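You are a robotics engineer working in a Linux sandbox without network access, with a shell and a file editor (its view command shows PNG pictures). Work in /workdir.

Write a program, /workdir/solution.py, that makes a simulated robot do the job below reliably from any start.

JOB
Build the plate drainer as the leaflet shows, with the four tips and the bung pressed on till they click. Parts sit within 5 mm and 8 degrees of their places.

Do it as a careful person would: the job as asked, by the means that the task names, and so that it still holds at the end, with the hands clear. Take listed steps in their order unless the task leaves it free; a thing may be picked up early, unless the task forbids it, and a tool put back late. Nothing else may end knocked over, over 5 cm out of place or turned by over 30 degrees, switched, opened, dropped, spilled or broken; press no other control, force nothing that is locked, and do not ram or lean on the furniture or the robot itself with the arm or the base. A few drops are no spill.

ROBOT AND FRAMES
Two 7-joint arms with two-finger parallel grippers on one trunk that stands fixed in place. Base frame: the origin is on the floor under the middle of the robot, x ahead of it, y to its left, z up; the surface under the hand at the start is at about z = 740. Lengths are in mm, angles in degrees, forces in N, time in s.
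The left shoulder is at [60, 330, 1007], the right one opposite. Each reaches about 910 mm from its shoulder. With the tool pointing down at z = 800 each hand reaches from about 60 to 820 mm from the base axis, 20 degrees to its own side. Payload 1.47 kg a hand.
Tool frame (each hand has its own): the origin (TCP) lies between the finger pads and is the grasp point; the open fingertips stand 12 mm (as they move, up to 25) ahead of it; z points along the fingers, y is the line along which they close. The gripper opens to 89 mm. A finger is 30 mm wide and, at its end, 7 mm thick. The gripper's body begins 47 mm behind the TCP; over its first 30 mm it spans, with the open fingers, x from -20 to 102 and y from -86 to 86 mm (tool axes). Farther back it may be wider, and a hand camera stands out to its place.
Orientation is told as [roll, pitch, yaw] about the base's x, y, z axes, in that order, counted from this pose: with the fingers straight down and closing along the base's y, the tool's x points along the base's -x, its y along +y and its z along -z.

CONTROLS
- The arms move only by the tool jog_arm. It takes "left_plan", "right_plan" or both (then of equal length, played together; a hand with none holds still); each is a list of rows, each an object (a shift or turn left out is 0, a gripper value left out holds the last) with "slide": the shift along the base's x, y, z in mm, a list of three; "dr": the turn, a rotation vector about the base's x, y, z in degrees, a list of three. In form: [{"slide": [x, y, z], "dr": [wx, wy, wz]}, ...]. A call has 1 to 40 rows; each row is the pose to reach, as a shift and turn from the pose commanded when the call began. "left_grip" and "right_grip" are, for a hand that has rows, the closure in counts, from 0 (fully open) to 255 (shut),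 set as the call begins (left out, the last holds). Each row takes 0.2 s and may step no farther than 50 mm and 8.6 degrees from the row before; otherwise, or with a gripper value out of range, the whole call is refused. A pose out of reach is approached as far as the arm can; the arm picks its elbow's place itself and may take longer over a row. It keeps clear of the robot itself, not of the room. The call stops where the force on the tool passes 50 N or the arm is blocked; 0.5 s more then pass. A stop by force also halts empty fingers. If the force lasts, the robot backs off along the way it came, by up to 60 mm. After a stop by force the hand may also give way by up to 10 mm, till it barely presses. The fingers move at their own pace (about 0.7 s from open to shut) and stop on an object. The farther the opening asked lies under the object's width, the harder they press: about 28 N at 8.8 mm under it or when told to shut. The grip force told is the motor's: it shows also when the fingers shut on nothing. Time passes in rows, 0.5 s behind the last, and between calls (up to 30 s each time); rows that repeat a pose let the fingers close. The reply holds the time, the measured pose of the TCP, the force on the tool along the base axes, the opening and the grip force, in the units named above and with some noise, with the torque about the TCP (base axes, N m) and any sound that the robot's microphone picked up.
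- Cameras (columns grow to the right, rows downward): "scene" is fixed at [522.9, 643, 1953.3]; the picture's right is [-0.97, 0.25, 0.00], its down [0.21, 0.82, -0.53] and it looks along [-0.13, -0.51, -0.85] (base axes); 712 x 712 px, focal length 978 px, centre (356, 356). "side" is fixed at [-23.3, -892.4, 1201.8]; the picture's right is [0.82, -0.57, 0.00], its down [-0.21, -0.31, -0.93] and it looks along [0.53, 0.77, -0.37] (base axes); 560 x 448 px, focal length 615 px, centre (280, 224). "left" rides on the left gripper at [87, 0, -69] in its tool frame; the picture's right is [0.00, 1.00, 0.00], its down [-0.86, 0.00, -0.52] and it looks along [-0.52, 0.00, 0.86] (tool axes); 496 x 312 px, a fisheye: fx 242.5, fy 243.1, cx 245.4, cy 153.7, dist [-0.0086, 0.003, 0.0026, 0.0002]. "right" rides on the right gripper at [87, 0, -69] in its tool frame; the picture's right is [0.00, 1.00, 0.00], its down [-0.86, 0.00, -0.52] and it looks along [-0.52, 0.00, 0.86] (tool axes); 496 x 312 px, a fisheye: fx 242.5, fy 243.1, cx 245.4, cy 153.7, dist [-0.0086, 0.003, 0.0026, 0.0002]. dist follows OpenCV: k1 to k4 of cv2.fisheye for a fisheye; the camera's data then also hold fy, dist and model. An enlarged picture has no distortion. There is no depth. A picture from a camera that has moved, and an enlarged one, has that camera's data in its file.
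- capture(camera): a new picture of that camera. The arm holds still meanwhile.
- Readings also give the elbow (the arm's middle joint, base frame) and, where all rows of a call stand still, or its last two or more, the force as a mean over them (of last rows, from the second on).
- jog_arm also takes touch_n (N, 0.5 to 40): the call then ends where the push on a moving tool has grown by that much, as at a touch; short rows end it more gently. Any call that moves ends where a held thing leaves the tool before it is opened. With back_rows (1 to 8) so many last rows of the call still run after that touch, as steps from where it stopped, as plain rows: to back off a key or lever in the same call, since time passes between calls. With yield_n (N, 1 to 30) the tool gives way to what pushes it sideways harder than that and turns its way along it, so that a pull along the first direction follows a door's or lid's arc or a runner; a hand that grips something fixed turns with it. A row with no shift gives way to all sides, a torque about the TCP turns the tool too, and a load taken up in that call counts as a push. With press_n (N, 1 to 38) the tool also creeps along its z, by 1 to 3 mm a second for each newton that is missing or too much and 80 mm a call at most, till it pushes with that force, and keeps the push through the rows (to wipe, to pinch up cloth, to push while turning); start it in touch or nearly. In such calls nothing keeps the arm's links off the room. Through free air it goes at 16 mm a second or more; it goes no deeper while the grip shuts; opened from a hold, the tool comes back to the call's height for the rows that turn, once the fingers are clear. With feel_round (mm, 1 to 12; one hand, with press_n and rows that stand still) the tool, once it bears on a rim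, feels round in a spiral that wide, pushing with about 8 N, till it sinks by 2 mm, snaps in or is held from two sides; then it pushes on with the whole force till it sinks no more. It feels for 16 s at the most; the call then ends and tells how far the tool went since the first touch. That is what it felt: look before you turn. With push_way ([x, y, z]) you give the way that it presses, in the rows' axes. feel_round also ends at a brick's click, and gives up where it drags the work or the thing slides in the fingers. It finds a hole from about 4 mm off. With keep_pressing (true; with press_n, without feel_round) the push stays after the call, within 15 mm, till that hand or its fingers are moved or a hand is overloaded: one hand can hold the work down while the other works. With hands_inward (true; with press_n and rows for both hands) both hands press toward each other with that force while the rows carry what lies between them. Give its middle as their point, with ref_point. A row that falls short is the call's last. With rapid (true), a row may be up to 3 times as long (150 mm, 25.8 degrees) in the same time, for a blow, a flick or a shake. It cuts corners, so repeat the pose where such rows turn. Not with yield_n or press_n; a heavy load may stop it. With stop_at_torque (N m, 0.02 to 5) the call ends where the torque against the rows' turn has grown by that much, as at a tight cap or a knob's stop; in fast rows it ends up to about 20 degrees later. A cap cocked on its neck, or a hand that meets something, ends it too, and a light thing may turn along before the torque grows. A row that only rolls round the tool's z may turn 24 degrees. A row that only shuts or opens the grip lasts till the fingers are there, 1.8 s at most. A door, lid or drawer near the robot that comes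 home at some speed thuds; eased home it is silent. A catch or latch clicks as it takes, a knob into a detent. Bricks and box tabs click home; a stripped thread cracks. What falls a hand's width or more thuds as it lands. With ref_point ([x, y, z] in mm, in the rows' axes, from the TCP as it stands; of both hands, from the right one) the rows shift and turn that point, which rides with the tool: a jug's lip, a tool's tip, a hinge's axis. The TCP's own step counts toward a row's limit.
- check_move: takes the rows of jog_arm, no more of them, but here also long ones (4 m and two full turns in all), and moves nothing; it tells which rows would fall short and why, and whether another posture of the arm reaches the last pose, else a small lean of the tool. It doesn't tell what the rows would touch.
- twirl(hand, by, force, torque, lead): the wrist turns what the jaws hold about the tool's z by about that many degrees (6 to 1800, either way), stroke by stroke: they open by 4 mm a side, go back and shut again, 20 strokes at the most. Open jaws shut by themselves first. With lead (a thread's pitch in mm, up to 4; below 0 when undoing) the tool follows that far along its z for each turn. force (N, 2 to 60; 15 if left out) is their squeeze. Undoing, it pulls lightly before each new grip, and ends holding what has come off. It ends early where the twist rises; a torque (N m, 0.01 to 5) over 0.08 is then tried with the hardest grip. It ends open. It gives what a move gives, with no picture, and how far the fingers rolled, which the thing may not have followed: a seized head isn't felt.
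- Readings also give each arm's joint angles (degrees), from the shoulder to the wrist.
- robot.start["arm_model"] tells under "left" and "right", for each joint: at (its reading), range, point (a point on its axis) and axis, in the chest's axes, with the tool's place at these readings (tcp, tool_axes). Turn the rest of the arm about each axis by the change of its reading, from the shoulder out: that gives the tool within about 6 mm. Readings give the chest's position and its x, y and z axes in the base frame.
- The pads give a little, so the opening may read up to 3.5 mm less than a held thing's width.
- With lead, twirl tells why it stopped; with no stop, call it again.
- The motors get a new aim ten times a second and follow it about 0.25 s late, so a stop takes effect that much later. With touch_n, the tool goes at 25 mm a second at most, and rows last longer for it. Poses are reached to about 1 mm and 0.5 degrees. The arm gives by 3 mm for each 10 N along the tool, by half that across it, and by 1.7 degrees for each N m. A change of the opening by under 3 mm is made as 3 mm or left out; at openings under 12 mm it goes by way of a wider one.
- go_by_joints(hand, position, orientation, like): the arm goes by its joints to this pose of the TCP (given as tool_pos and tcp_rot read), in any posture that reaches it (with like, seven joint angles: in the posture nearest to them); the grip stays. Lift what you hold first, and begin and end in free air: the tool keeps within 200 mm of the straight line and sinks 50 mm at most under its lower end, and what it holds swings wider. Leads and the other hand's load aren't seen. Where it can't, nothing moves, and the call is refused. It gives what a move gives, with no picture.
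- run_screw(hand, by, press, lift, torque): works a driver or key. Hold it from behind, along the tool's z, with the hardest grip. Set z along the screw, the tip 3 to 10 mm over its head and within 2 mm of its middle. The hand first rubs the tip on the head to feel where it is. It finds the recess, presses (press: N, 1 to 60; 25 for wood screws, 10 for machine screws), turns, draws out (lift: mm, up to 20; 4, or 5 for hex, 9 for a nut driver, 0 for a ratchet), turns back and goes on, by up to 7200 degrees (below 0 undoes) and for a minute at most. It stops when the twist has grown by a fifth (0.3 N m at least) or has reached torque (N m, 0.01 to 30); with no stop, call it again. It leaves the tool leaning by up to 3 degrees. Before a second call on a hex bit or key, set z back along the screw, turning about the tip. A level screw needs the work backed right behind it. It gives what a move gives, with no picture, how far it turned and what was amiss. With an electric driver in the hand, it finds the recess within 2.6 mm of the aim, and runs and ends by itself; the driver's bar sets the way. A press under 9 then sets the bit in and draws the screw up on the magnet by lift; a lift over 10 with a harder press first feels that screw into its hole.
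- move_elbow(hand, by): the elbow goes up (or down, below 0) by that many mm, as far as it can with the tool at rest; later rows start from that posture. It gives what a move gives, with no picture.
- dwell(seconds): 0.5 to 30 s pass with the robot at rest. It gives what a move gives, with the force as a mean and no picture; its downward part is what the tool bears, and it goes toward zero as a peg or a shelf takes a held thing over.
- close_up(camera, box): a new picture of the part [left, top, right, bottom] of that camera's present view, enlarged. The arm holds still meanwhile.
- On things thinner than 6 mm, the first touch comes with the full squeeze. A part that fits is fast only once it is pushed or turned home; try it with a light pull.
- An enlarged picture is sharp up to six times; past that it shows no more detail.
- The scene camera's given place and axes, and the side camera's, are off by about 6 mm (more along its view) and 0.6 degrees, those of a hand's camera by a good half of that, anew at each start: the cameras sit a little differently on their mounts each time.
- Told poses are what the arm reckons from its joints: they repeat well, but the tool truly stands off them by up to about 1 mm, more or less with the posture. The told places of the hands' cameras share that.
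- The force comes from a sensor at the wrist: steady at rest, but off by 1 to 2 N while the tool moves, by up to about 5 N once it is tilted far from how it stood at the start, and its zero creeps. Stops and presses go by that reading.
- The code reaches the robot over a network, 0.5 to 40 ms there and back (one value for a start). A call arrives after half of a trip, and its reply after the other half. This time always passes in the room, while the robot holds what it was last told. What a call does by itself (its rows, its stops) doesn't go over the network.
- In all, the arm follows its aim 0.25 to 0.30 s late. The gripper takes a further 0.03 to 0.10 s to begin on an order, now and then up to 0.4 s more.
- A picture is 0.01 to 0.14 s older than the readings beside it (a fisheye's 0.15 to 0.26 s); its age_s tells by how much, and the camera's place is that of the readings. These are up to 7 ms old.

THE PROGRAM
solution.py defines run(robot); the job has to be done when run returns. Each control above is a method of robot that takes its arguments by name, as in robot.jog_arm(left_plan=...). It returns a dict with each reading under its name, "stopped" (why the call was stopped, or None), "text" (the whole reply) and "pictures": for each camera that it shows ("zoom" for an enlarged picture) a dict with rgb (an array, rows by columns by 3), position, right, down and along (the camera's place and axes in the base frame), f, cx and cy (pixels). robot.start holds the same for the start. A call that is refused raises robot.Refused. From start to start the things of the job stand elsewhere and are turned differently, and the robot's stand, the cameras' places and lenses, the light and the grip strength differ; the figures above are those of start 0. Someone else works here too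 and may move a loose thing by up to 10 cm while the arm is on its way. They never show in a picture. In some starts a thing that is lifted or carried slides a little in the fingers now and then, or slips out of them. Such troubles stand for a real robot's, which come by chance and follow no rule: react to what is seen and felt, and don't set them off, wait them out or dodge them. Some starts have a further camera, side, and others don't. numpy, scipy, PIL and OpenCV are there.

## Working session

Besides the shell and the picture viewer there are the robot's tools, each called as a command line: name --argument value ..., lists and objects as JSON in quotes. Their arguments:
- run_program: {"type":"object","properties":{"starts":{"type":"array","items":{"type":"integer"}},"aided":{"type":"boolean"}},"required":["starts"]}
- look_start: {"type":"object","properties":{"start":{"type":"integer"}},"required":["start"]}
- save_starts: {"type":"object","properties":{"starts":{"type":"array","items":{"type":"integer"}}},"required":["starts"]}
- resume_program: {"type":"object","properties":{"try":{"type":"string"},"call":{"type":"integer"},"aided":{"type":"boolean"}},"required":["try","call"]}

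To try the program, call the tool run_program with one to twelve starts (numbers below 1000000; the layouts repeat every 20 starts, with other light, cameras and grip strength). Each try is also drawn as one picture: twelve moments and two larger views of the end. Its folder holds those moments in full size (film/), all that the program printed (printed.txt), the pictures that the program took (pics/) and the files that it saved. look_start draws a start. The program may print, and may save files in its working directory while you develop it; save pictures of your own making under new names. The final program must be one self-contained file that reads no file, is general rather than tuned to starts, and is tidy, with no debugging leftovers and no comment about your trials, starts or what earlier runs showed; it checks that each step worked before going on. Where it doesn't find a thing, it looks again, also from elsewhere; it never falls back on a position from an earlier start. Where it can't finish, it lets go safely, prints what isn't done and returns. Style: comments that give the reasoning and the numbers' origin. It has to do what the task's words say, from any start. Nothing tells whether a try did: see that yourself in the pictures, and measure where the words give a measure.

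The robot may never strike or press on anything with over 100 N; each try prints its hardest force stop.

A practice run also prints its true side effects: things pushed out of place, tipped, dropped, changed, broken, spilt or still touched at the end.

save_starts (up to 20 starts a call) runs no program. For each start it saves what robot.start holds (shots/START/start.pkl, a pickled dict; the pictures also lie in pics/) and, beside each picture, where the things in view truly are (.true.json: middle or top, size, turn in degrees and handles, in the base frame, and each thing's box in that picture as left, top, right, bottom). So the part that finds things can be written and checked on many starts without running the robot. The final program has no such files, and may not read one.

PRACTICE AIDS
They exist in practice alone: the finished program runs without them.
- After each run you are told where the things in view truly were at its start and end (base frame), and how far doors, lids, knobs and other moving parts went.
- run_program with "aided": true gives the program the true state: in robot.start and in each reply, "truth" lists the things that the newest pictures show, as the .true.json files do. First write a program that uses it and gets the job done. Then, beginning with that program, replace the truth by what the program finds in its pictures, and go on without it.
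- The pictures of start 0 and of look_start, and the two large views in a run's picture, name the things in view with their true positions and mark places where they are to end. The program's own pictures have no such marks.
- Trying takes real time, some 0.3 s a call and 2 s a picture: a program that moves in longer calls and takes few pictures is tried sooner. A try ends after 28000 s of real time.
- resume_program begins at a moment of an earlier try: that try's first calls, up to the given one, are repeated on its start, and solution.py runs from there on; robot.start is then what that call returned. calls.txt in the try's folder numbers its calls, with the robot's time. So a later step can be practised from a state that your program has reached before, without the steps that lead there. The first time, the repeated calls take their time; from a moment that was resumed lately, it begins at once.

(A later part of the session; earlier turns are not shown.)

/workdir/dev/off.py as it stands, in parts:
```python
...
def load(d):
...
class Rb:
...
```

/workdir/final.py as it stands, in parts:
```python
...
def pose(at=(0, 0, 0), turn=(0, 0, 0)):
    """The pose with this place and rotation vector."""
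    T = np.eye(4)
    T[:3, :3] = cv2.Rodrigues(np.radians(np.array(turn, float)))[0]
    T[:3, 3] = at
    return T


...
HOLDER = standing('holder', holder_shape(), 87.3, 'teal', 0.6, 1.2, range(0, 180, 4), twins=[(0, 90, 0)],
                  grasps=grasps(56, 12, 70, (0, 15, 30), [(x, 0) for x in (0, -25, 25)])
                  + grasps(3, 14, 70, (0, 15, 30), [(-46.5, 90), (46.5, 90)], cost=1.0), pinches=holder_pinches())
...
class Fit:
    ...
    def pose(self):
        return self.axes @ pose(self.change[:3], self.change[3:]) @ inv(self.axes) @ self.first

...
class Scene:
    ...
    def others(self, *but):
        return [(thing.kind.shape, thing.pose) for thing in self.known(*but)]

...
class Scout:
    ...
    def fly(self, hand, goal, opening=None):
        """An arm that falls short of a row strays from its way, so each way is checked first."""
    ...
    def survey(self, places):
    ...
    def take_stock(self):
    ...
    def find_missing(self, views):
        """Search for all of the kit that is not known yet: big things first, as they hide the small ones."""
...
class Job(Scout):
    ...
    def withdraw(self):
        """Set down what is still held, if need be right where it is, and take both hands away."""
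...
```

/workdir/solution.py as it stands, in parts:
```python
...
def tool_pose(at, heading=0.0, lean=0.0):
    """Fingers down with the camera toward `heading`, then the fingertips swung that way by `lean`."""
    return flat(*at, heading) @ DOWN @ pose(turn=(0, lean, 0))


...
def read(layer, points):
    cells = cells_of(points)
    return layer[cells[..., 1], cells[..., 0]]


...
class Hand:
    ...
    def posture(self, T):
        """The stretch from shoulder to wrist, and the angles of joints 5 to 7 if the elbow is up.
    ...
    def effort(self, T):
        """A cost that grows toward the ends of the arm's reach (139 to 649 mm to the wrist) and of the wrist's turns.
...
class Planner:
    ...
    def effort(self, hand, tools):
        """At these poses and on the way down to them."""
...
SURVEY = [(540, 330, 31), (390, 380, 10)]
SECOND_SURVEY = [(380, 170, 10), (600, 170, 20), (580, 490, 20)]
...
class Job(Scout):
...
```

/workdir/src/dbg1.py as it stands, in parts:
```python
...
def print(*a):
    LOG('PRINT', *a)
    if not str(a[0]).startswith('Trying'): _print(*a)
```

```bash
cd /workdir && cat src/p2b_search.py | head -170; sed -n 1,60p dev/off.py
```

```text
# ---------------------------------------------------------------- searching the table

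CELL = 2.5  # about one pixel of a wide picture at the table's far corners
GRID = np.stack(np.meshgrid(np.arange(110, 950, CELL), np.arange(-640, 660, CELL)), -1)


def cells_of(points):
    return np.clip(np.rint((points[..., :2] - GRID[0, 0]) / CELL), 0, np.array(GRID.shape[1::-1]) - 1).astype(np.int32)


def read(layer, points):
    cells = cells_of(points)
    return layer[cells[..., 1], cells[..., 0]]


def paint(layer, points, value):
    return cv2.fillConvexPoly(layer, cv2.convexHull(cells_of(points).reshape(-1, 2)), value)


def widened(layer, by):
    return cv2.dilate(layer, cv2.getStructuringElement(cv2.MORPH_ELLIPSE, (2 * round(by / CELL) + 1,) * 2))


def colour_shares(rgb, grey):
    """How much each pixel, taken relative to the base's grey, is of each colour (0 to 1).

    The limits lie between what the kit and the table show under all lights: the table has the
    stands' hue at half their brightness, and the blue bench is a paler teal than the tips.
    """
    rgb = (rgb + np.float32(4)) / np.float32(grey)
    red, blue, light = np.log(rgb[..., 0] / rgb[..., 1]), np.log(rgb[..., 2] / rgb[..., 1]), rgb.mean(2)
    tint = abs(red) + abs(blue)
    return {'teal': ramp(red, -0.2, -0.45) * ramp(abs(blue), 0.35, 0.2),
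            'wood': ramp(red - blue, 0.25, 0.4) * ramp(light, 0.55, 0.8),
            'table': ramp(red - blue, 0.15, 0.3) * ramp(red - blue, 0.95, 0.75) * ramp(light, 0.85, 0.65),
            'grey': ramp(tint, 0.42, 0.22) * ramp(red, -0.2, -0.1) * ramp(light, 0.35, 0.55),
            'dark': ramp(tint, 0.5, 0.3) * ramp(light, 0.7, 0.5),
            'black': ramp(tint, 0.5, 0.3) * ramp(light, 0.42, 0.3)}


def overhead(views, look, others):
    """The level plane at a thing's height, drawn from all views.

    Its layers are the edges' direction (doubled angle, two layers), the thing's colour and the table's.
    """
    points = np.dstack([GRID, np.full(GRID.shape[:2], TABLE + look.height)])
    tall = [apply(T, shape.edges[:, :3]) for shape, T in others]
    tall = [outline for outline in tall if outline[:, 2].max() > TABLE + look.height + 40]
    total, weights = 0, 0
    for view in views:
        pixels, ray = view.project(points).astype(np.float32), view.camera[:3, 3] - points
        weight = (ray[..., 2] / norm(ray, axis=2)) ** 3  # steep looks count most
        weight *= cv2.remap(view.clear_of(tall), pixels, None, cv2.INTER_NEAREST)
        rgb = cv2.remap(view.rgb, pixels, None, cv2.INTER_LINEAR, borderMode=cv2.BORDER_REPLICATE)
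        dx, dy, _ = slopes_of(rgb)
        energy, colours = (dx ** 2 + dy ** 2).sum(2) + 9, colour_shares(rgb, view.hand.grey)
        layers = [(dx ** 2 - dy ** 2).sum(2) / energy, (2 * dx * dy).sum(2) / energy, colours[look.colour], colours['table']]
        total, weights = total + np.dstack(layers) * weight[..., None], weights + weight
    return np.float32(total / (weights[..., None] + 0.02))


def stencil(look, yaw):
    """What `overhead` shows of a thing: its level top edges, its colour inside them and the table round about."""
    edges = look.shape.edges[(abs(look.shape.edges[:, 2] - look.height) < 3) & (abs(look.shape.edges[:, 5]) < 0.1)]
    radius = norm(edges[:, :2], axis=1).max()
    half, turn = int(radius / CELL) + 8, flat(0, 0, 0, yaw)
    cells = np.rint(apply(turn, edges[:, :3])[:, :2] / CELL + half).astype(np.int32)
    tangents = apply(turn, edges[:, 3:6])
    layers = np.zeros((2 * half + 1, 2 * half + 1, 4), np.float32)
    angle = 2 * np.arctan2(tangents[:, 0], -tangents[:, 1])
    for k, part in enumerate((np.cos(angle), np.sin(angle))):
        np.add.at(layers[..., k], (cells[:, 1], cells[:, 0]), look.edge_share * part / len(edges))
    inner = cv2.fillConvexPoly(np.zeros(layers.shape[:2], np.uint8), cv2.convexHull(cells), 1)
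    away = cv2.distanceTransform(1 - inner, cv2.DIST_L2, 5)
    # Beyond the table's edge the floor is dark, too: round a dark thing, only the nearest 7 mm count.
    around = (away > 0.9) & (away < 3) if look.colour == 'dark' else (away > 3) & (away < 7)
    alone = 2.0 if radius < 20 else 0.7  # else the corner of a big thing passes for a small one
    layers[..., 2] = (1 - look.edge_share) * (inner / inner.sum() - alone * around / around.sum())
    layers[..., 3] = 0.25 * around / around.sum()
    return cv2.GaussianBlur(layers, (0, 0), 0.6), half


def search(look, views, count, others):
    """The `count` best (merit, fit) for a thing resting on the table, away from the other (shape, pose)."""
    layers = overhead(views, look, others)
    best, best_yaw = np.zeros(GRID.shape[:2], np.float32), np.zeros(GRID.shape[:2])
    for yaw in look.yaws:
        pattern, half = stencil(look, yaw)
        score = cv2.matchTemplate(cv2.copyMakeBorder(layers, *[half] * 4, cv2.BORDER_CONSTANT), pattern, cv2.TM_CCORR)
        best_yaw[score > best] = yaw
        best = np.maximum(best, score)
    for shape, T in others:
        paint(best, apply(T, shape.edges[:, :3]), 0)
    found = []
    for _ in range(count + 5):
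        cell = np.unravel_index(best.argmax(), best.shape)
        play = (2, 2, 0.5, 0, 0, 1.5 * (len(look.yaws) > 1))
        fit = Fit(look.shape, flat(*GRID[cell], TABLE, best_yaw[cell]), views, play, others=others)
        found.append((best[cell] + fit.support, fit))
        best[norm(GRID - GRID[cell], axis=2) < (18 if len(look.yaws) == 1 else 32)] = 0
    chosen = []
    for merit, fit in sorted(found, key=lambda entry: -entry[0]):
        middle = apply(fit.pose, [look.shape.solids[0, :3]])
        if all(look.shape.distance(apply(inv(other.pose), middle)) > 8 for _, other in chosen):
            chosen.append((merit, fit))
    return chosen[:count]


def calibrate(hand, base, sights, finger_views):
    """Correct the camera's mount from looks at the base from several sides and at the fingers.

    Returns the base's pose and whether all looks agree.
    """
    # Each look tells its shape's pose in the camera's frame. The arm truly stands off its told pose
    # by some 0.4 mm and 0.06 degrees from posture to posture; the fingers ride with the camera.
    looks = [(Fit(BASE.shape, base, views, (4, 4, 4, 0.6, 0.6, 1)), (0.4,) * 3 + (0.06,) * 3) for views in sights]
    looks += [(Fit(views[0].gripper, views[0].tool, views, (1, 1, 1, 0.3, 0.3, 0.3)), (0.1,) * 6) for views in finger_views]
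    told, seen = hand.mount, []
    for fit, slack in looks:
        covariance = inv(fit.information + 1e-4 * np.eye(6)) + np.diag(np.square(slack))
        seen.append((fit, fit.pose, np.linalg.cholesky(inv(covariance)).T))

    def misfits(x):
        mount, out = told @ pose(x[:3], x[3:6]), []
        for fit, T, whiten in seen:
            tool = fit.views[0].tool
            expected = base @ pose(x[6:9], x[9:]) if fit.shape is BASE.shape else tool
            out.append(whiten @ twist(inv(fit.axes) @ tool @ told @ inv(tool @ mount) @ expected @ inv(T) @ fit.axes))
        return np.r_[np.concatenate(out), x / (6, 6, 6, 0.7, 0.7, 0.7, 10, 10, 2, 0.1, 0.1, 3)]

    result = least_squares(misfits, np.zeros(12), loss='soft_l1', f_scale=2)
    hand.mount = told @ pose(result.x[:3], result.x[3:6])
    return base @ pose(result.x[6:9], result.x[9:]), abs(result.fun).max() < 6 and min(fit.support for fit, _ in looks) > 0.6
"""Offline harness: loads the program's sources and the saved views of a run."""
import pickle, glob, time, json, sys, os
def build(*names):
    return ''.join(open('/workdir/src/%s.py' % n).read() for n in names)
exec(compile(build('p1_geom', 'p1b_kit', 'p2_view', 'p2b_search', 'p2c_hunt', 'p3_hand', 'p4_scene', 'p5_plan', 'p6_job'), 'lib', 'exec'))
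np.set_printoptions(suppress=True, precision=2, linewidth=170)
class FH: pass
def pk(d, name):
    if os.path.exists(d + '/%s.pkl' % name): return pickle.load(open(d + '/%s.pkl' % name, 'rb'))
    out = []
    with open(d + '/%s.pks' % name, 'rb') as f:
        while f.peek(1): out.append(pickle.load(f))
    return out
def load(d):
    L = pk(d, 'views'); H = {}; V = []
    for n, e in enumerate(L):
        h = H.get(e['hand'])
        if h is None:
            h = H[e['hand']] = FH(); h.name = e['hand']; h.mount = e['mount']; h.grey = np.array([128., 128, 128]); h.told = e['mount']
        h.pose, h.opening = e['tool'], e['opening']
        v = View(h, dict(e['pic'], rgb=cv2.imread(d + '/v%03d.png' % n)[:, :, ::-1].copy())); v.tag = e['tag']; v.n = n; v.e = e; V.append(v)
    return H, V
def truth(st):
    T = {}
    for f in glob.glob('/workdir/shots/%d/pics/*.true.json' % (st % 20)):
        for t in json.load(open(f))['things']: T[t['name'], tuple(t['centre'])] = t
    return list(T.values())
def draw(v, items, sc=1.5):
    im = cv2.resize(v.rgb[:, :, ::-1], None, fx=sc, fy=sc, interpolation=cv2.INTER_CUBIC)
    for k, (s, T) in enumerate(items):
        for q in Outline(v, s, T, T, []).pixels:
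            cv2.circle(im, tuple((((q + .5) * sc - .5) * 16).astype(int)), 12, [(0, 0, 255), (0, 255, 0), (255, 0, 255), (0, 255, 255)][k % 4], -1, cv2.LINE_AA, 4)
    return im
def sheet(ims, cols, name='/workdir/tmp/a.png'):
    h = max(i.shape[0] for i in ims); w = max(i.shape[1] for i in ims)
    M = np.zeros((-(-len(ims) // cols) * h, cols * w, 3), np.uint8)
    for k, i in enumerate(ims): M[k // cols * h:k // cols * h + i.shape[0], k % cols * w:k % cols * w + i.shape[1]] = i
    cv2.imwrite(name, M)
RUNS = sorted(glob.glob('/workdir/runs/00[78]_start*'), key=lambda d: int(d.split('start')[1]))

KINDS = {k.name: k for k in [LEAFLET, BASE, RAIL, HOOP, BUNG, PRONG, TIP, HOLDER, DIVIDER] + [s[0] for s in KIT if s[2]]}
class Rb:
    class Refused(Exception): pass
def job_at(d, n):
    """A Job as it stood at snapshot n of a run."""
    S = pk(d, 'snaps')[n]; r = Rb(); r.start = pickle.load(open('/workdir/shots/0/start.pkl', 'rb')); j = Job(r); sc = j.scene
    for k in ('clutter', 'safe'): setattr(sc, k, np.unpackbits(S[k])[:GRID[..., 0].size].reshape(GRID.shape[:2]))
    for e in S['things']:
        t = Thing(KINDS[e['kind']], e['pose']); t.lost, t.fallen = e['lost'], e['fallen']; sc.things.append(t)
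    j.base = sc.things[0]; sc.steps = leaflet_steps(j.base); seats = list(itertools.chain(*sc.steps))
    for e, t in zip(S['things'], sc.things):
        pass
    for kind in (RAIL, HOOP, BUNG, PRONG, TIP, HOLDER, DIVIDER):
        for e, t in zip(S['things'], sc.things):
            if e['seat'] is not None and t.kind is kind: min([s for s in seats if s.kind is kind and all(s.hosts)], key=lambda s: norm(apply(s.pose, kind.shape.middle) - t.middle)).part = t
    return j, S
```

```bash
cd /workdir; grep -n "^LEAFLET" -B2 -A4 solution.py; grep -n "^HOLDER = " -A3 solution.py; grep -n "^KIT" -A5 solution.py; sed -n '/    def fly/,/    def take_turn/p' solution.py | head -60; sed -n '/    def within_reach/,/^$/p' solution.py; sed -n '/^def tool_pose/,/^$/p' solution.py; sed -n 1674,1682p solution.py; sed -n 2326,2345p solution.py; sed -n '/    def map_table/,/    def /p' solution.py; cat mk.sh; ls src; python3 - <<'E'
import json,glob
for st in range(20):
    s=set()
    for f in glob.glob('/workdir/shots/%d/pics/*.true.json'%st):
        for t in json.load(open(f))['things']:
            if 'holder' in t['name'] or 'leaf' in t['name']: s.add((t['name'][-6:],tuple(round(x) for x in t['centre'])))
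    print(st,sorted(s))
E
```

```text
480-ANY_SIDE = [(0, 180, 0)] + [tilt * flat(0, 0, 0, way)[:3, 0] for tilt in (55, 90, 140) for way in range(0, 360, 30)]
481-
482:LEAFLET = standing('leaflet', leaflet_shape(), 1, 'grey', 0.3, 1.15, range(-40, 41, 2))
483-BASE = standing('base', base_shape(), 16.3, 'grey', 0.7, 1.35, range(0, 360, 3))
484-RAIL = standing('rail', rail_shape(), 21.3, 'wood', 0.5, 1.35, range(0, 180, 2), reversible=True,
485-                twins=[(roll, 0, 0) for roll in range(20, 180, 20)], grasps=grasps(22, 12, 13, (0,), [(x, 0) for x in (0, -30, 30)]),
486-                pinches=[Pinch((x, 0, 10.7) + off * (Y + Z - axis), axis, 22)
500:HOLDER = standing('holder', holder_shape(), 87.3, 'teal', 0.6, 1.2, range(0, 180, 4), twins=[(0, 90, 0)],
501-                  grasps=grasps(56, 12, 70, (0, 15, 30), [(x, 0) for x in (0, -25, 25)])
502-                  + grasps(3, 14, 70, (0, 15, 30), [(-46.5, 90), (46.5, 90)], cost=1.0), pinches=holder_pinches())
503-DIVIDER = Kind('divider', divider_shape(), colour='grey', reversible=True, grasps=grasps(4, 12, 88, (0, 15, 28)),
515:KIT = [(LEAFLET, 1, None, ()), (RAIL, 2, None, ()), (HOLDER, 1, None, ()),
516-       stand(HOOP, (56, 100, 27), [(0, 34 * (k - 2.5)) for k in range(6)], 27, 'wood', 0.5, 1.2),
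517-       stand(PRONG, (20, 90, 24.7), [(0, 44 * (k - 1.5)) for k in range(4)], 24.7, 'wood', 0.6, 1.2),
518-       stand(DIVIDER, (32, 30, 22.4), [(0, -18), (0, 18)], 105, 'grey', 0.75, 1.1),
519-       (BUNG, 1, None, ()), (TIP, 4, None, ())]
520-
    def fly(self, hand, goal, opening=None):
        """An arm that falls short of a row strays from its way, so each way is checked first."""
        self.rise(hand)
        if not hand.can_follow(rows := self.way(hand, goal)):
            self.refresh(hand)
            if not hand.can_follow(rows := self.way(hand, goal)):
                raise Trouble(f'the {hand.name} hand cannot get there')
        hand.travel(goal, rows=rows, opening=opening)

    def survey(self, places):
        views = []
        for hand in self.hands:
            self.take_turn(hand)
            for x, y, lean in places:
                self.fly(hand, tool_pose((x, y * hand.side, 1030), 0, lean), opening=None if self.scene.held_by(hand) else 89)
                views.append(hand.look())
        return views

    def circle(self, target, count, points=None, azimuth=45):
        """Pictures of a place from several sides, by the free hand that gets round it best."""
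        tours = {hand: [self.planner.viewpoint(hand, target, azimuth + 360 * k / count) for k in range(count)]
                 for hand in self.hands if self.scene.held_by(hand) is None}
        hand, views = min(tours, key=lambda hand: sum(cost for cost, _ in tours[hand]) + 2 * (abs(hand.pose[1, 3]) > 480)), []
        stops = sorted([T for _, T in tours[hand] if T is not None], key=hand.roll)
        self.take_turn(hand)
        for T in stops[::-1 if hand.roll(hand.aim) > 0 else 1]:
            try:
                self.fly(hand, T, opening=89)
            except Trouble:
                continue  # the other sides will do
            views.append(hand.look(points))
        return views

    def close_looks(self, kind, T):
        return self.circle(apply(T, kind.shape.middle), 3, apply(T, kind.shape.edges[:, :3]))

    def find(self, kind, count, views, ignore=()):
        """Poses of up to `count` things of a kind. If the views do not show them all, more are added to them."""
        others = self.scene.others(*[t for t in self.scene.things if t in ignore or t.parent in ignore])
        least = kind.look.merit - 0.35 * bool(ignore)  # one that is sought anew has parts all over it
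        for places in (SECOND_SURVEY, None):
            if kind is BUNG:
                found = self.tell_bung(search(kind.look, views, 4, others))
            else:
                found = [fit.pose for merit, fit in search(kind.look, views, count, others)
                         if merit > least - (0 if places else 0.15)]
            if len(found) == count or not places:
                return found
            views += self.survey(places)

    def tell_bung(self, guesses):
        """Other dark things of its size lie about, and in a shadow it is fainter than they are. In enlarged
        looks from three sides it gets a support over 0.7, a knurled nut of its width under 0.6. Deep
        shadow takes up to 0.2 off, so the bar sinks with each search that finds nothing."""
        best = (self.bung_bar, [])
        for merit, guess in guesses:
            if best[0] < 0.7 and merit > BUNG.look.merit:
                close = self.close_looks(BUNG, guess.pose)
                fit = Fit(BUNG.shape, guess.pose, close, (2.5, 2.5, 0.6, 0.15, 0.15, 0), others=guess.others)
                best = max(best, (fit.support, [fit.pose]), key=lambda pair: pair[0])
    def within_reach(self, T):
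        """The pose, drawn toward the shoulder as far as need be."""
        T = T.copy()
        for _ in range(60):
            if self.posture(T)[0] > 628:
                T[:2, 3] += 0.015 * (self.shoulder - T[:3, 3])[:2]
        return T

def tool_pose(at, heading=0.0, lean=0.0):
    """Fingers down with the camera toward `heading`, then the fingertips swung that way by `lean`."""
    return flat(*at, heading) @ DOWN @ pose(turn=(0, lean, 0))

                     if costs[k] < 15 and self.scene.crowding(tools[k], 89) < 2.5), (15, None))


# ---------------------------------------------------------------- getting about and finding things

# Survey places (x, y to the hand's own side, lean): the first two see the whole table, the rest see behind things.
SURVEY = [(540, 330, 31), (390, 380, 10)]
SECOND_SURVEY = [(380, 170, 10), (600, 170, 20), (580, 490, 20)]

    def advance(self, seat):
        """Do the next thing that brings a part nearer to this seat."""
        held, lost = self.held(), [thing for thing in self.scene.things if thing.lost]
        if held and (held.fallen or held.tries > 1 or held.kind is not seat.kind and not lost):
            self.set_down(held)
        elif lost:
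            self.locate(lost[0])
        elif held:
            self.insert(held, seat)
        elif not self.scene.loose(seat.kind):
            self.find_missing(self.survey(SURVEY))
            if not self.scene.loose(seat.kind):
                raise Trouble(f'a {seat.kind.name} was not found')
        else:
            plan = self.planner.plan(seat)
            if plan.stroke is not None:
                return self.shove(plan)
            if plan.first:
                self.take_out(plan.first)
            self.pick(plan)
    def map_table(self, views):
        """The table reaches at least as far as the things that stand on it. What is neither table nor kit is clutter."""
        paint(self.safe, np.vstack([thing.points for thing in self.things]), 1)
        table = overhead(views, Look(None, 0, 'grey', 0, 0), self.others())[..., 3]
        covered = np.zeros_like(self.safe)
        for thing in self.things:
            paint(covered, thing.points, 1)
        foreign = np.uint8(table < 0.35) * (1 - widened(covered, 20))
        regions = cv2.connectedComponents(1 - cv2.morphologyEx(foreign, cv2.MORPH_OPEN, np.ones((2, 2))), connectivity=4)[1]
        self.clutter = np.uint8(regions != read(regions, self.things[0].middle))

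    def terrain(self, *but, clutter=45):
#!/bin/sh
cd /workdir/src
cat p1_geom.py p1b_kit.py p2_view.py p2b_search.py p2c_hunt.py p3_hand.py p4_scene.py p5_plan.py p6_job.py > ../final.py
cat ../final.py dbg0.py dbg1.py "$@" > ../solution.py
cd ..; python3 -c "import solution"
dbg0.py
dbg1.py
e_between.py
e_bung.py
e_drop.py
e_drop2.py
e_drop3.py
e_holder.py
e_joints.py
e_lean.py
e_meet.py
e_off.py
e_press.py
e_shove.py
e_slide.py
e_survey.py
p1_geom.py
p1b_kit.py
p2_view.py
p2b_search.py
p2c_hunt.py
p3_hand.py
p4_scene.py
p5_plan.py
p6_job.py
0 [('holder', (628, -349, 784))]
1 [('holder', (620, -354, 784))]
2 [('holder', (744, -403, 784))]
3 [('holder', (555, -378, 784))]
4 [('holder', (681, -219, 784))]
5 [('holder', (659, -352, 784))]
6 [('holder', (618, -345, 784))]
7 [('holder', (539, -193, 784))]
8 [('holder', (517, -188, 784))]
9 [('holder', (739, -304, 784))]
10 [('holder', (739, -280, 784))]
11 [('holder', (558, -421, 784))]
12 [('holder', (673, -353, 784))]
13 [('holder', (756, -268, 784))]
14 [('holder', (635, -191, 784))]
15 [('holder', (532, -297, 784))]
16 [('holder', (792, -261, 784))]
17 [('holder', (634, -396, 784))]
18 [('holder', (652, -204, 784))]
19 [('holder', (545, -446, 784))]
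```

```bash
cd /workdir && sed -n '/^def leaflet_shape/,/^$/p' solution.py; sed -n '/    def way/,/    def fly/p' solution.py; cat src/e_survey.py; sed -n '/^class View/,/def project/p' solution.py; cat runs/039_start116/pics/561_right.json | head -c 900; echo; cat > tmp/h116.py <<'E'
exec(open('/workdir/dev/off.py').read())
d='/workdir/runs/039_start116/pics/'
r=Rb(); r.start=pickle.load(open('/workdir/shots/16/start.pkl','rb')); j=Job(r)
for h in j.hands:
    for p in SURVEY+SECOND_SURVEY+[(680,330,31),(700,300,31),(660,330,25),(690,330,20)]:
        T=tool_pose((p[0],p[1]*h.side,1030),0,p[2]); print(h.name,p,np.round(h.posture(T)[0]),np.round((T@h.mount)[:3,3]),np.round(h.effort(T[None]),1))
E
timeout 100 python3 tmp/h116.py
```

```text
def leaflet_shape():
    """An A3 card that leans back by 30 degrees from its lower edge, with its prop behind it."""
    s = Shape(8.0, opaque=False)
    s.line((0, -214, 1), (0, 214, 1))
    for y in (-214, 214):
        s.line((0, y, 1), (150, y, 260))
        s.line((1, y, 1), (40, y, 1))
    for x in np.arange(0, 150, 7.5):
        s.solid((x + 180) / 2, 0, (180 - x) / 2, 214, 0, 1.73 * x + 8)
    return s

    def way_out(self, part):
        """For a part that cannot be pinched where it lies. Shoves come first, as they undo nothing that is built."""
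        in_vain = sum(norm(part.middle - place) < 5 for place in part.shoved_from)
        shove, enough = self.by_shoving(part) if in_vain < 4 else (None, False)
        return shove if enough and in_vain < 2 else self.by_making_room(part) or shove

    def by_making_room(self, part):
        """One hand holds up a prong that has no tip yet, while the other fetches the part from beside its socket."""
        best = Plan(np.inf)
        bare = [seat.hosts[0] for seat in self.scene.open_seats() if seat.kind is TIP and all(seat.hosts)]
        for prong, (lifter, fetcher) in itertools.product(bare, (self.hands, self.hands[::-1])):
            lift = self.direct([prong], lambda hand, grasp: grasp.cost if hand is lifter else np.inf)
            prong.lost = True  # so that it does not count as an obstacle
            fetch = self.by_better_place(part, [fetcher])
            prong.lost = False
            best = cheaper(best, replace(fetch, cost=fetch.cost + lift.cost, first=lift))
        return best if best.hand else None

    def shoves(self, part, terrain):
        """Yields tool poses behind a part, drawn at random, and ever longer strokes with which the shut fingers can push it."""
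        random, count = self.random, 50000
        lanes = np.add.outer(np.arange(0, 360, 90), np.linspace(-7, 7, 15))  # the narrow ones run along the base's walls
        angles = yaw_of(self.scene.things[0].pose) + np.r_[np.arange(0, 360, 6), lanes.ravel()]
        tools = random.choice([tool_pose((0, 0, 0), heading, lean) for heading in angles
                               for lean in (-25, -7, 0, 0, 7, 15, 30, 45)], count)
        ways, k = np.array([flat(0, 0, 0, angle)[:3, 0] for angle in angles]), random.integers(len(angles), size=count)
        outline, bottom = part.points - part.middle, part.kind.shape.underside(part.pose)[:, 2].min()
        rear = np.where(abs(np.cross(Z, ways) @ outline.T) < 12, -ways @ outline.T, -40).max(1) + abs(part.kind.shape.edges[:, 6]).max()
        along, face = ways[k], apply(tools, [(x, y, fingertip(0)) for x in (-15, 15) for y in (-7, 7)])
        behind = rear[k] + np.einsum('npi,ni->np', face - face.mean(1, keepdims=True), along).max(1) + 3
        tools[:, :3, 3] = part.middle - behind[:, None] * along - face.mean(1) + random.uniform(-6, 6, (count, 1)) * np.cross(Z, along)
        tools[:, 2, 3] = bottom + np.clip(random.uniform(0.3, 1.6, count) * (part.middle[2] - bottom), 2, 16) - face[..., 2].min(1)

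        def blocked(shifts):
            points = part.points[::1 + len(outline) // 60]
            return (read(terrain, points + shifts[..., None, :]) > points[:, 2] + 2.5).mean(-1)

        n, corners = np.arange(count), gripper_shape(0).boxes
        for length in range(0, 141, 5):
            for bulk, most in ((corners[[0, 4]], 20000), (corners, 6000), (hand_bulk(0)[::5], 1500)):
                n = n[lift_needed(terrain, apply(tools[n], bulk.reshape(-1, 3)) + length * along[n, None]) < 0][:most]
            n = n[blocked(length * along[n]) <= blocked(0 * X) + 0.03]
            if length in (15, 25, 40, 70, 100, 140):
                yield tools[n], length * along[n], (length - 3) * along[n]

    def by_shoving(self, part):
        """The shove that brings a part to where a pinch fits and True, else the one that gains most room, if any, and False."""
        terrain, points = self.scene.terrain(part, clutter=0), part.points[::10]
        tools, strokes, shifts = map(np.concatenate, zip(*self.shoves(part, terrain)))
        # Beyond 600 mm the hands can lean one way only, and could not shove it back.
        ends, cramp = tools.copy(), self.scene.risk(part) / 2 + np.maximum(norm(GRID, axis=2) - 600, 0) / 6
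        ends[:, :3, 3] += strokes
        for height, need in ((5, 15), (60, 60)):
            room = CELL * cv2.distanceTransform(np.uint8(terrain < points[:, 2].min() + height), cv2.DIST_L2, 5)
            cramp = cramp + 12 * np.exp(-room / need)
        costs = np.array([np.maximum(self.effort(hand, tools), self.effort(hand, ends)) / 3 for hand in self.hands])
        costs += read(cramp, points + shifts[:, None]).mean(1) + (tilt_of(tools @ DOWN) / 25) ** 2 + norm(strokes, axis=1) / 100
        for place in part.shoved_from:  # never back to where it was stuck before
            costs += 20 * np.exp(-norm(part.middle + shifts - place, axis=1) / 15)
        plans, where = {}, part.pose
        for side, n in cheapest_first(costs):
            plan = Plan(costs[side, n], self.hands[side], part, Grasp(inv(where) @ tools[n], 0, 0), stroke=strokes[n])
            plans.setdefault(tuple(shifts[n] // 15), replace(plan, via=pose(shifts[n]) @ where))
        try:
            for plan in list(plans.values())[:10]:
                part.put(plan.via, None)
                if next(self.pinches(part, self.hands), None):
                    return plan, True
        finally:
            part.put(where, None)
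        return next(iter(plans.values()), None), False

    def side_view(self, hand, part):
        """The tool pose from which a free hand sees most squarely what the other one holds, or None."""
        holder = part.parent
        tools = np.array([tool_pose((0, 0, 0), heading, lean) for heading in range(0, 360, 15) for lean in (-28, -14, 0)] * 2)
        cameras, distances = tools @ hand.mount, np.repeat([310, 380], len(tools) // 2)
        tools[:, :3, 3] = part.middle - distances[:, None] * cameras[:, :3, 2] - cameras[:, :3, 3]
        tools[:, 2, 3] = np.maximum(tools[:, 2, 3], CRUISE + 28)
        toward_own_side = (tools[:, 1, 3] - holder.pose[1, 3]) * hand.side
        costs = hand.effort(tools) / 2 - 12 * abs(cameras[:, :3, 2] @ holder.pose[:3, 1]) + distances / 40 - toward_own_side / 40
        for T in tools[np.argsort(costs)[:np.isfinite(costs).sum()]]:
            points = apply(inv(holder.pose) @ T, hand_bulk(89))
            if self.scene.crowding(T, 89) < 2.5 and hand_shape(round(holder.opening)).distance(points[::5]) > 25:
                return T
        return None

    def viewpoint(self, hand, target, azimuth):
        """The (cost, tool pose) for a look at the target from above and from that side."""
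        tools = np.array([cruising(tool_pose((0, 0, 0), heading, lean), [(-16, 0, 26)])
                          for heading in range(0, 360, 20) for lean in (0, 15, 30)])
        tools, radii = np.tile(tools, (4, 1, 1)), np.repeat([150, 110, 70, 20], len(tools))
        eyes = target[:2] + radii[:, None] * flat(0, 0, 0, azimuth)[:2, 0]
        tools[:, :2, 3] = eyes - (tools @ hand.mount)[:, :2, 3]
        cameras = tools @ hand.mount
        aside = angle_between(unit(target - cameras[:, :3, 3]), cameras[:, :3, 2])
        costs = hand.effort(tools) / 2 + (aside / 18) ** 2 + (150 - radii) / 25
        return next(((costs[k], tools[k]) for k in np.argsort(costs)
                     if costs[k] < 15 and self.scene.crowding(tools[k], 89) < 2.5), (15, None))


# ---------------------------------------------------------------- getting about and finding things

# Survey places (x, y to the hand's own side, lean): the first two see the whole table, the rest see behind things.
SURVEY = [(540, 330, 31), (390, 380, 10)]
SECOND_SURVEY = [(380, 170, 10), (600, 170, 20), (580, 490, 20)]


class Scout:
    """Moves the hands about the table and keeps the scene true to it."""

    def __init__(self, robot):
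        state = dict(robot.start)
        self.hands = [Hand(robot, name, state) for name in ('left', 'right')]
        self.scene, self.base, self.bung_bar = Scene(), None, 0.63
        self.planner = Planner(self.scene, self.hands)

    def above(self, hand, T):
        return cruising(T, np.vstack([bulk_of(hand, self.scene.held_by(hand)), (-16, 0, 26), (16, 0, 26)]))

    def rise(self, hand):
        T = self.above(hand, hand.aim)
        if T[2, 3] > hand.aim[2, 3] + 3:
            hand.travel(T, step=30)

    def park(self, hand):
        if hand.missed(hand.rest) > 20:
            self.rise(hand)
            if hand.can_follow(rows := self.way(hand, hand.rest)):
                hand.travel(hand.rest, rows=rows)
        if hand.strained or hand.missed(hand.rest) > 20:
            hand.unwind()

    def refresh(self, hand):
        self.park(hand)
        hand.unwind()

    def other(self, hand):
        return self.hands[hand is self.hands[0]]

    def take_turn(self, hand):
        self.park(self.other(hand))

    def way(self, hand, goal):
        """Rows over everything to `goal`; nearer to the robot where the leaflet or the other hand is too close."""
        start, bulk = hand.aim, np.vstack([hand_bulk(89)[::7], bulk_of(hand, self.scene.held_by(hand))])
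        tall = [(thing.kind.shape, thing.pose) for thing in self.scene.things if thing.kind is LEAFLET]
        tall.append((hand_shape(round(self.other(hand).opening)), self.other(hand).pose))

        def room(way):
            points = apply(np.array(hand.rows(way, 45)), bulk).reshape(-1, 3)
            return min(gap_to(shape, apply(inv(T), points)) for shape, T in tall)

        ways = [[goal]]
        for back in (0, 50, 100):
            x = min(start[0, 3], goal[0, 3]) - back
            ways.append([flat(x - T[0, 3], 0, 0) @ T for T in (start, goal)] + [goal])
        return hand.rows(ways[0] if room(ways[0]) == 14 else max(ways, key=room), 45)

    def fly(self, hand, goal, opening=None):
def run(robot):
    state = dict(robot.start)
    hands = [Hand(robot, n, state) for n in ('left', 'right')]
    base = None
    def upd():
        nonlocal base
        tr = state.get('truth') or []
        if isinstance(tr, dict): tr = tr.get('things') or sum([v if isinstance(v, list) else v.get('things', []) for v in tr.values() if isinstance(v, (list, dict))], [])
        for t in tr:
            if 'drip base' in t['name']: base = t
    LOG(str(state.get('truth'))[:600]); upd()
    for h in hands:
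        TAG[0] = 'start'; h.look()
    for h in hands:
        TAG[0] = 'survey'
        h.move(tool_pose((540, h.side * 330, 1030), 0, 31)); h.look()
        h.move(tool_pose((390, h.side * 380, 1030), 0, 10)); h.look()
    for h in hands:
        TAG[0] = 'survey'
        h.move(tool_pose((470, h.side * 60, 1020), 0, 15)); state.update(robot.capture(camera=h.name)); upd(); h.look()
        c = np.array(base['centre'], float); yaw = base['yaw']
        LOG(base)
        heads = sorted([yaw + 90 * k for k in range(4)], key=lambda a: abs(h.roll(tool_pose(c, a))))[:3]
        heads.sort(key=lambda a: h.roll(tool_pose(c, a)))
        for a in heads:
            T = tool_pose((c[0], c[1], 900), a)
            while h.stretch(T) > 625: T[:2, 3] += (h.shoulder - T[:3, 3])[:2] * .02
            h.move(T); TAG[0] = 'cal'; h.look(); TAG[0] = 'calz'; h.look(c + np.array([[70, 70, 0], [-70, -70, 0], [70, -70, 0], [-70, 70, 0]]))
        a = min((yaw, yaw + 180), key=lambda a: abs(h.roll(tool_pose(c, a))))
        T = tool_pose((c[0], c[1], 835), a) @ pose((30, 0, 0))
        while h.stretch(T) > 630: T[:2, 3] += (h.shoulder - T[:3, 3])[:2] * .02
        h.move(raised(T, 65), T); TAG[0] = 'low'; h.look()
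        for op in (89, 37):
            if op < 80: h.grip(op)
            TAG[0] = 'finger'
            P = gripper_shape(h.opening).edges[:, :3]
            for part in ([P[P[:, 1] > 0], P[P[:, 1] < 0]] if op > 80 else [P]): h.look(apply(h.pose, part))
        h.move(raised(T, 120), tool_pose((330, h.side * 500, 1020), h.side * 30), opening=89)
class View:
    """One picture of a hand camera, with the hand as it stood."""

    def __init__(self, hand, picture):
        self.hand, self.tool, self.gripper = hand, hand.pose, gripper_shape(hand.opening)
        self.rgb, self.dist = picture['rgb'], picture.get('dist')
        self.focal = np.array([picture['f'], picture.get('fy', picture['f'])])
        self.centre = np.array([picture['cx'], picture['cy']]) - 0.5  # told with pixel middles at 0.5
        self.size = np.array(self.rgb.shape[1::-1])
        self.slopes = None

    @property
    def camera(self):
        return self.tool @ self.hand.mount

    def project(self, points):
{"position": [578.6, -328.5, 1133.8], "right": [-0.0033, -1.0, 0.0037], "down": [-1.0, 0.0033, 0.0011], "along": [-0.0011, -0.0037, -1.0], "f": 242.5, "cx": 245.4, "cy": 153.7, "fy": 243.1, "dist": [-0.0086, 0.003, 0.0026, 0.0002], "model": "fisheye", "age_s": 0.187}
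left (540, 330, 31) 348.0 [ 579.  329. 1134.] [1.1]
left (390, 380, 10) 334.0 [ 464.  379. 1113.] [0.]
left (380, 170, 10) 354.0 [ 454.  169. 1113.] [0.]
left (600, 170, 20) 472.0 [ 658.  169. 1125.] [0.]
left (580, 490, 20) 456.0 [ 638.  489. 1125.] [0.]
left (680, 330, 31) 471.0 [ 719.  329. 1134.] [0.9]
left (700, 300, 31) 490.0 [ 739.  299. 1134.] [0.7]
left (660, 330, 25) 478.0 [ 710.  329. 1129.] [0.1]
left (690, 330, 20) 527.0 [ 748.  329. 1125.] [0.]
right (540, 330, 31) 348.0 [ 580. -331. 1134.] [1.1]
right (390, 380, 10) 333.0 [ 465. -381. 1113.] [0.]
right (380, 170, 10) 354.0 [ 455. -171. 1113.] [0.]
right (600, 170, 20) 472.0 [ 659. -171. 1125.] [0.]
right (580, 490, 20) 455.0 [ 639. -491. 1125.] [0.]
right (680, 330, 31) 471.0 [ 720. -331. 1134.] [0.9]
right (700, 300, 31) 490.0 [ 740. -301. 1134.] [0.7]
right (660, 330, 25) 478.0 [ 711. -331. 1129.] [0.1]
right (690, 330, 20) 527.0 [ 749. -331. 1125.] [0.]
```

```bash
cd /workdir && cp final.py final_039.py && rm -rf src_bak_040 && cp -r src src_bak_040 && python3 - <<'E'
p='src/p6_job.py'
s=open(p).read()
def rep(a,b):
    global s
    assert s.count(a)==1,a
    s=s.replace(a,b)
rep("""# Survey places (x, y to the hand's own side, lean): the first two see the whole table, the rest see behind things.
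SURVEY = [(540, 330, 31), (390, 380, 10)]
SECOND_SURVEY = [(380, 170, 10), (600, 170, 20), (580, 490, 20)]
""","""# Survey places (x, y to the hand's own side, z, lean): the first two see the whole table, the next three see behind things.
# The far one looks down on what stands at the edge of the others' pictures, from 70 mm above the leaflet's top.
SURVEY = [(540, 330, 1030, 31), (390, 380, 1030, 10)]
SECOND_SURVEY = [(380, 170, 1030, 10), (600, 170, 1030, 20), (580, 490, 1030, 20)]
FAR_SURVEY = [(690, 300, 1070, 25)]
""")
rep("""            for x, y, lean in places:
                self.fly(hand, tool_pose((x, y * hand.side, 1030), 0, lean), opening""","""            for x, y, z, lean in places:
                self.fly(hand, tool_pose((x, y * hand.side, z), 0, lean), opening""")
rep("self.find_missing(self.survey(SURVEY))","self.find_missing(self.survey(SURVEY + FAR_SURVEY))")
open(p,'w').write(s)
E
./mk.sh && diff final_039.py final.py; sed -n '/^def cruising/,/^$/p;/^CRUISE/p' final.py
cp final.py solution.py && cat >> solution.py <<'E'


_search = search
def search(look, views, count, others):
    out = _search(look, views, count, others)
    if look is HOLDER.look:
        print('holder', len(views), [(round(m, 2), round(f.support, 2), np.round(f.pose[:2, 3])) for m, f in out])
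    return out

def run(robot):
    job = Job(robot)
    job.take_stock()
    print('stock', [t.kind.name for t in job.scene.things if t.parent is None])
    job.scene.things = [t for t in job.scene.things if t.kind is not HOLDER]
    views = job.survey(SURVEY + FAR_SURVEY)
    print('without the far views'); search(HOLDER.look, views[:2] + views[3:5], 1, job.scene.others())
    job.find_missing(views)
    print('again', [(t.kind.name, np.round(t.middle)) for t in job.scene.things if t.kind is HOLDER])
    job.withdraw()
E
python3 -c "import solution"
```

```text
1679,1681c1679,1683
< # Survey places (x, y to the hand's own side, lean): the first two see the whole table, the rest see behind things.
< SURVEY = [(540, 330, 31), (390, 380, 10)]
< SECOND_SURVEY = [(380, 170, 10), (600, 170, 20), (580, 490, 20)]
---
> # Survey places (x, y to the hand's own side, z, lean): the first two see the whole table, the next three see behind things.
> # The far one looks down on what stands at the edge of the others' pictures, from 70 mm above the leaflet's top.
> SURVEY = [(540, 330, 1030, 31), (390, 380, 1030, 10)]
> SECOND_SURVEY = [(380, 170, 1030, 10), (600, 170, 1030, 20), (580, 490, 1030, 20)]
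> FAR_SURVEY = [(690, 300, 1070, 25)]
1748,1749c1750,1751
<             for x, y, lean in places:
<                 self.fly(hand, tool_pose((x, y * hand.side, 1030), 0, lean), opening=None if self.scene.held_by(hand) else 89)
---
>             for x, y, z, lean in places:
>                 self.fly(hand, tool_pose((x, y * hand.side, z), 0, lean), opening=None if self.scene.held_by(hand) else 89)
2336c2338
<             self.find_missing(self.survey(SURVEY))
---
>             self.find_missing(self.survey(SURVEY + FAR_SURVEY))
CRUISE = TABLE + 143  # an empty hand travels above the tallest part, a prong with its tip (130 mm)
def cruising(T, points):
    """The pose straight above or below `T` at which these points in it clear everything."""
    return raised(T, CRUISE - apply(T, points)[:, 2].min())
```

resume_program --try "039_start116" --call 1 --aided false

```text
start 116: the program ran to its end; ended at 194 s after 134 calls; force stops 0; side effects: none; picture: runs/040_start116/film.png
truly, at the start (base frame, mm): drip base middle [554.0, 2.0, 754.0], turned -92.0 degrees; hoop rail middle [391.0, 121.0, 751.0], turned -97.0 degrees; hoop rail middle [386.0, -140.0, 751.0], turned 97.0 degrees; plate hoop middle [458.0, 280.0, 798.0], turned 0.0 degrees; plate hoop middle [492.0, 280.0, 798.0], turned 0.0 degrees; plate hoop middle [526.0, 280.0, 798.0], turned 0.0 degrees; plate hoop middle [560.0, 280.0, 798.0], turned 0.0 degrees; plate hoop middle [594.0, 280.0, 798.0], turned 0.0 degrees; plate hoop middle [628.0, 280.0, 798.0], turned 0.0 degrees; glass prong middle [533.0, -217.0, 801.0], turned -90.0 degrees; glass prong middle [577.0, -218.0, 801.0], turned -90.0 degrees; glass prong middle [621.0, -218.0, 801.0], turned -90.0 degrees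; glass prong middle [665.0, -218.0, 801.0], turned -90.0 degrees; cutlery holder middle [792.0, -261.0, 784.0], turned 73.0 degrees; cutlery divider middle [520.0, -298.0, 795.0], turned -101.0 degrees; cutlery divider middle [555.0, -305.0, 795.0], turned -101.0 degrees
truly, at the end (base frame, mm): drip base middle [554.0, 2.0, 754.0], turned -92.0 degrees; hoop rail middle [391.0, 121.0, 751.0], turned -97.0 degrees; hoop rail middle [386.0, -140.0, 751.0], turned 97.0 degrees; plate hoop middle [458.0, 280.0, 798.0], turned 0.0 degrees; plate hoop middle [492.0, 280.0, 798.0], turned 0.0 degrees; plate hoop middle [526.0, 280.0, 798.0], turned 0.0 degrees; plate hoop middle [560.0, 280.0, 798.0], turned 0.0 degrees; plate hoop middle [594.0, 280.0, 798.0], turned 0.0 degrees; plate hoop middle [628.0, 280.0, 798.0], turned 0.0 degrees; glass prong middle [533.0, -217.0, 801.0], turned -90.0 degrees; glass prong middle [577.0, -218.0, 801.0], turned -90.0 degrees; glass prong middle [621.0, -218.0, 801.0], turned -90.0 degrees; glass prong middle [665.0, -218.0, 801.0], turned -90.0 degrees; cutlery holder middle [792.0, -261.0, 784.0], turned 73.0 degrees; cutlery divider middle [520.0, -298.0, 795.0], turned -101.0 degrees; cutlery divider middle [555.0, -305.0, 795.0], turned -101.0 degrees
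holder 8 [(np.float64(1.1), np.float64(0.64), array([ 792., -260.]))]
holder 14 [(np.float64(1.0), np.float64(0.62), array([ 793., -260.]))]
stock ['base', 'leaflet', 'rail', 'rail', 'hoop stand', 'prong stand', 'divider stand', 'bung', 'tip', 'tip', 'tip', 'tip']
without the far views
holder 4 [(np.float64(1.16), np.float64(0.71), array([ 792., -260.]))]
holder 6 [(np.float64(1.64), np.float64(0.64), array([ 792., -260.]))]
again [('holder', array([ 792., -260.,  784.]))]
```

```bash
cd /workdir && cp final_039.py solution.py && ls -t runs | head -2
```

```text
040_start116
039_start116
```

```bash
cd /workdir && cp final.py solution.py && python3 -c "import solution" && grep -c "_search = " solution.py; awk 'length>140{print FNR": "length}' solution.py; tail -14 solution.py
```

```text
0
                self.park(hand)


def run(robot):
    job = Job(robot)
    try:
        job.take_stock()
        job.build()
        print('The plate drainer is built.')
    except (Trouble, Hopeless) as reason:
        missing = collections.Counter(seat.kind.name for seat in job.scene.open_seats())
        print(f'Stopped: {reason}. Not put in:', ', '.join(f'{n} x {name}' for name, n in missing.items()) or 'any part')
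    finally:
        job.withdraw()
```

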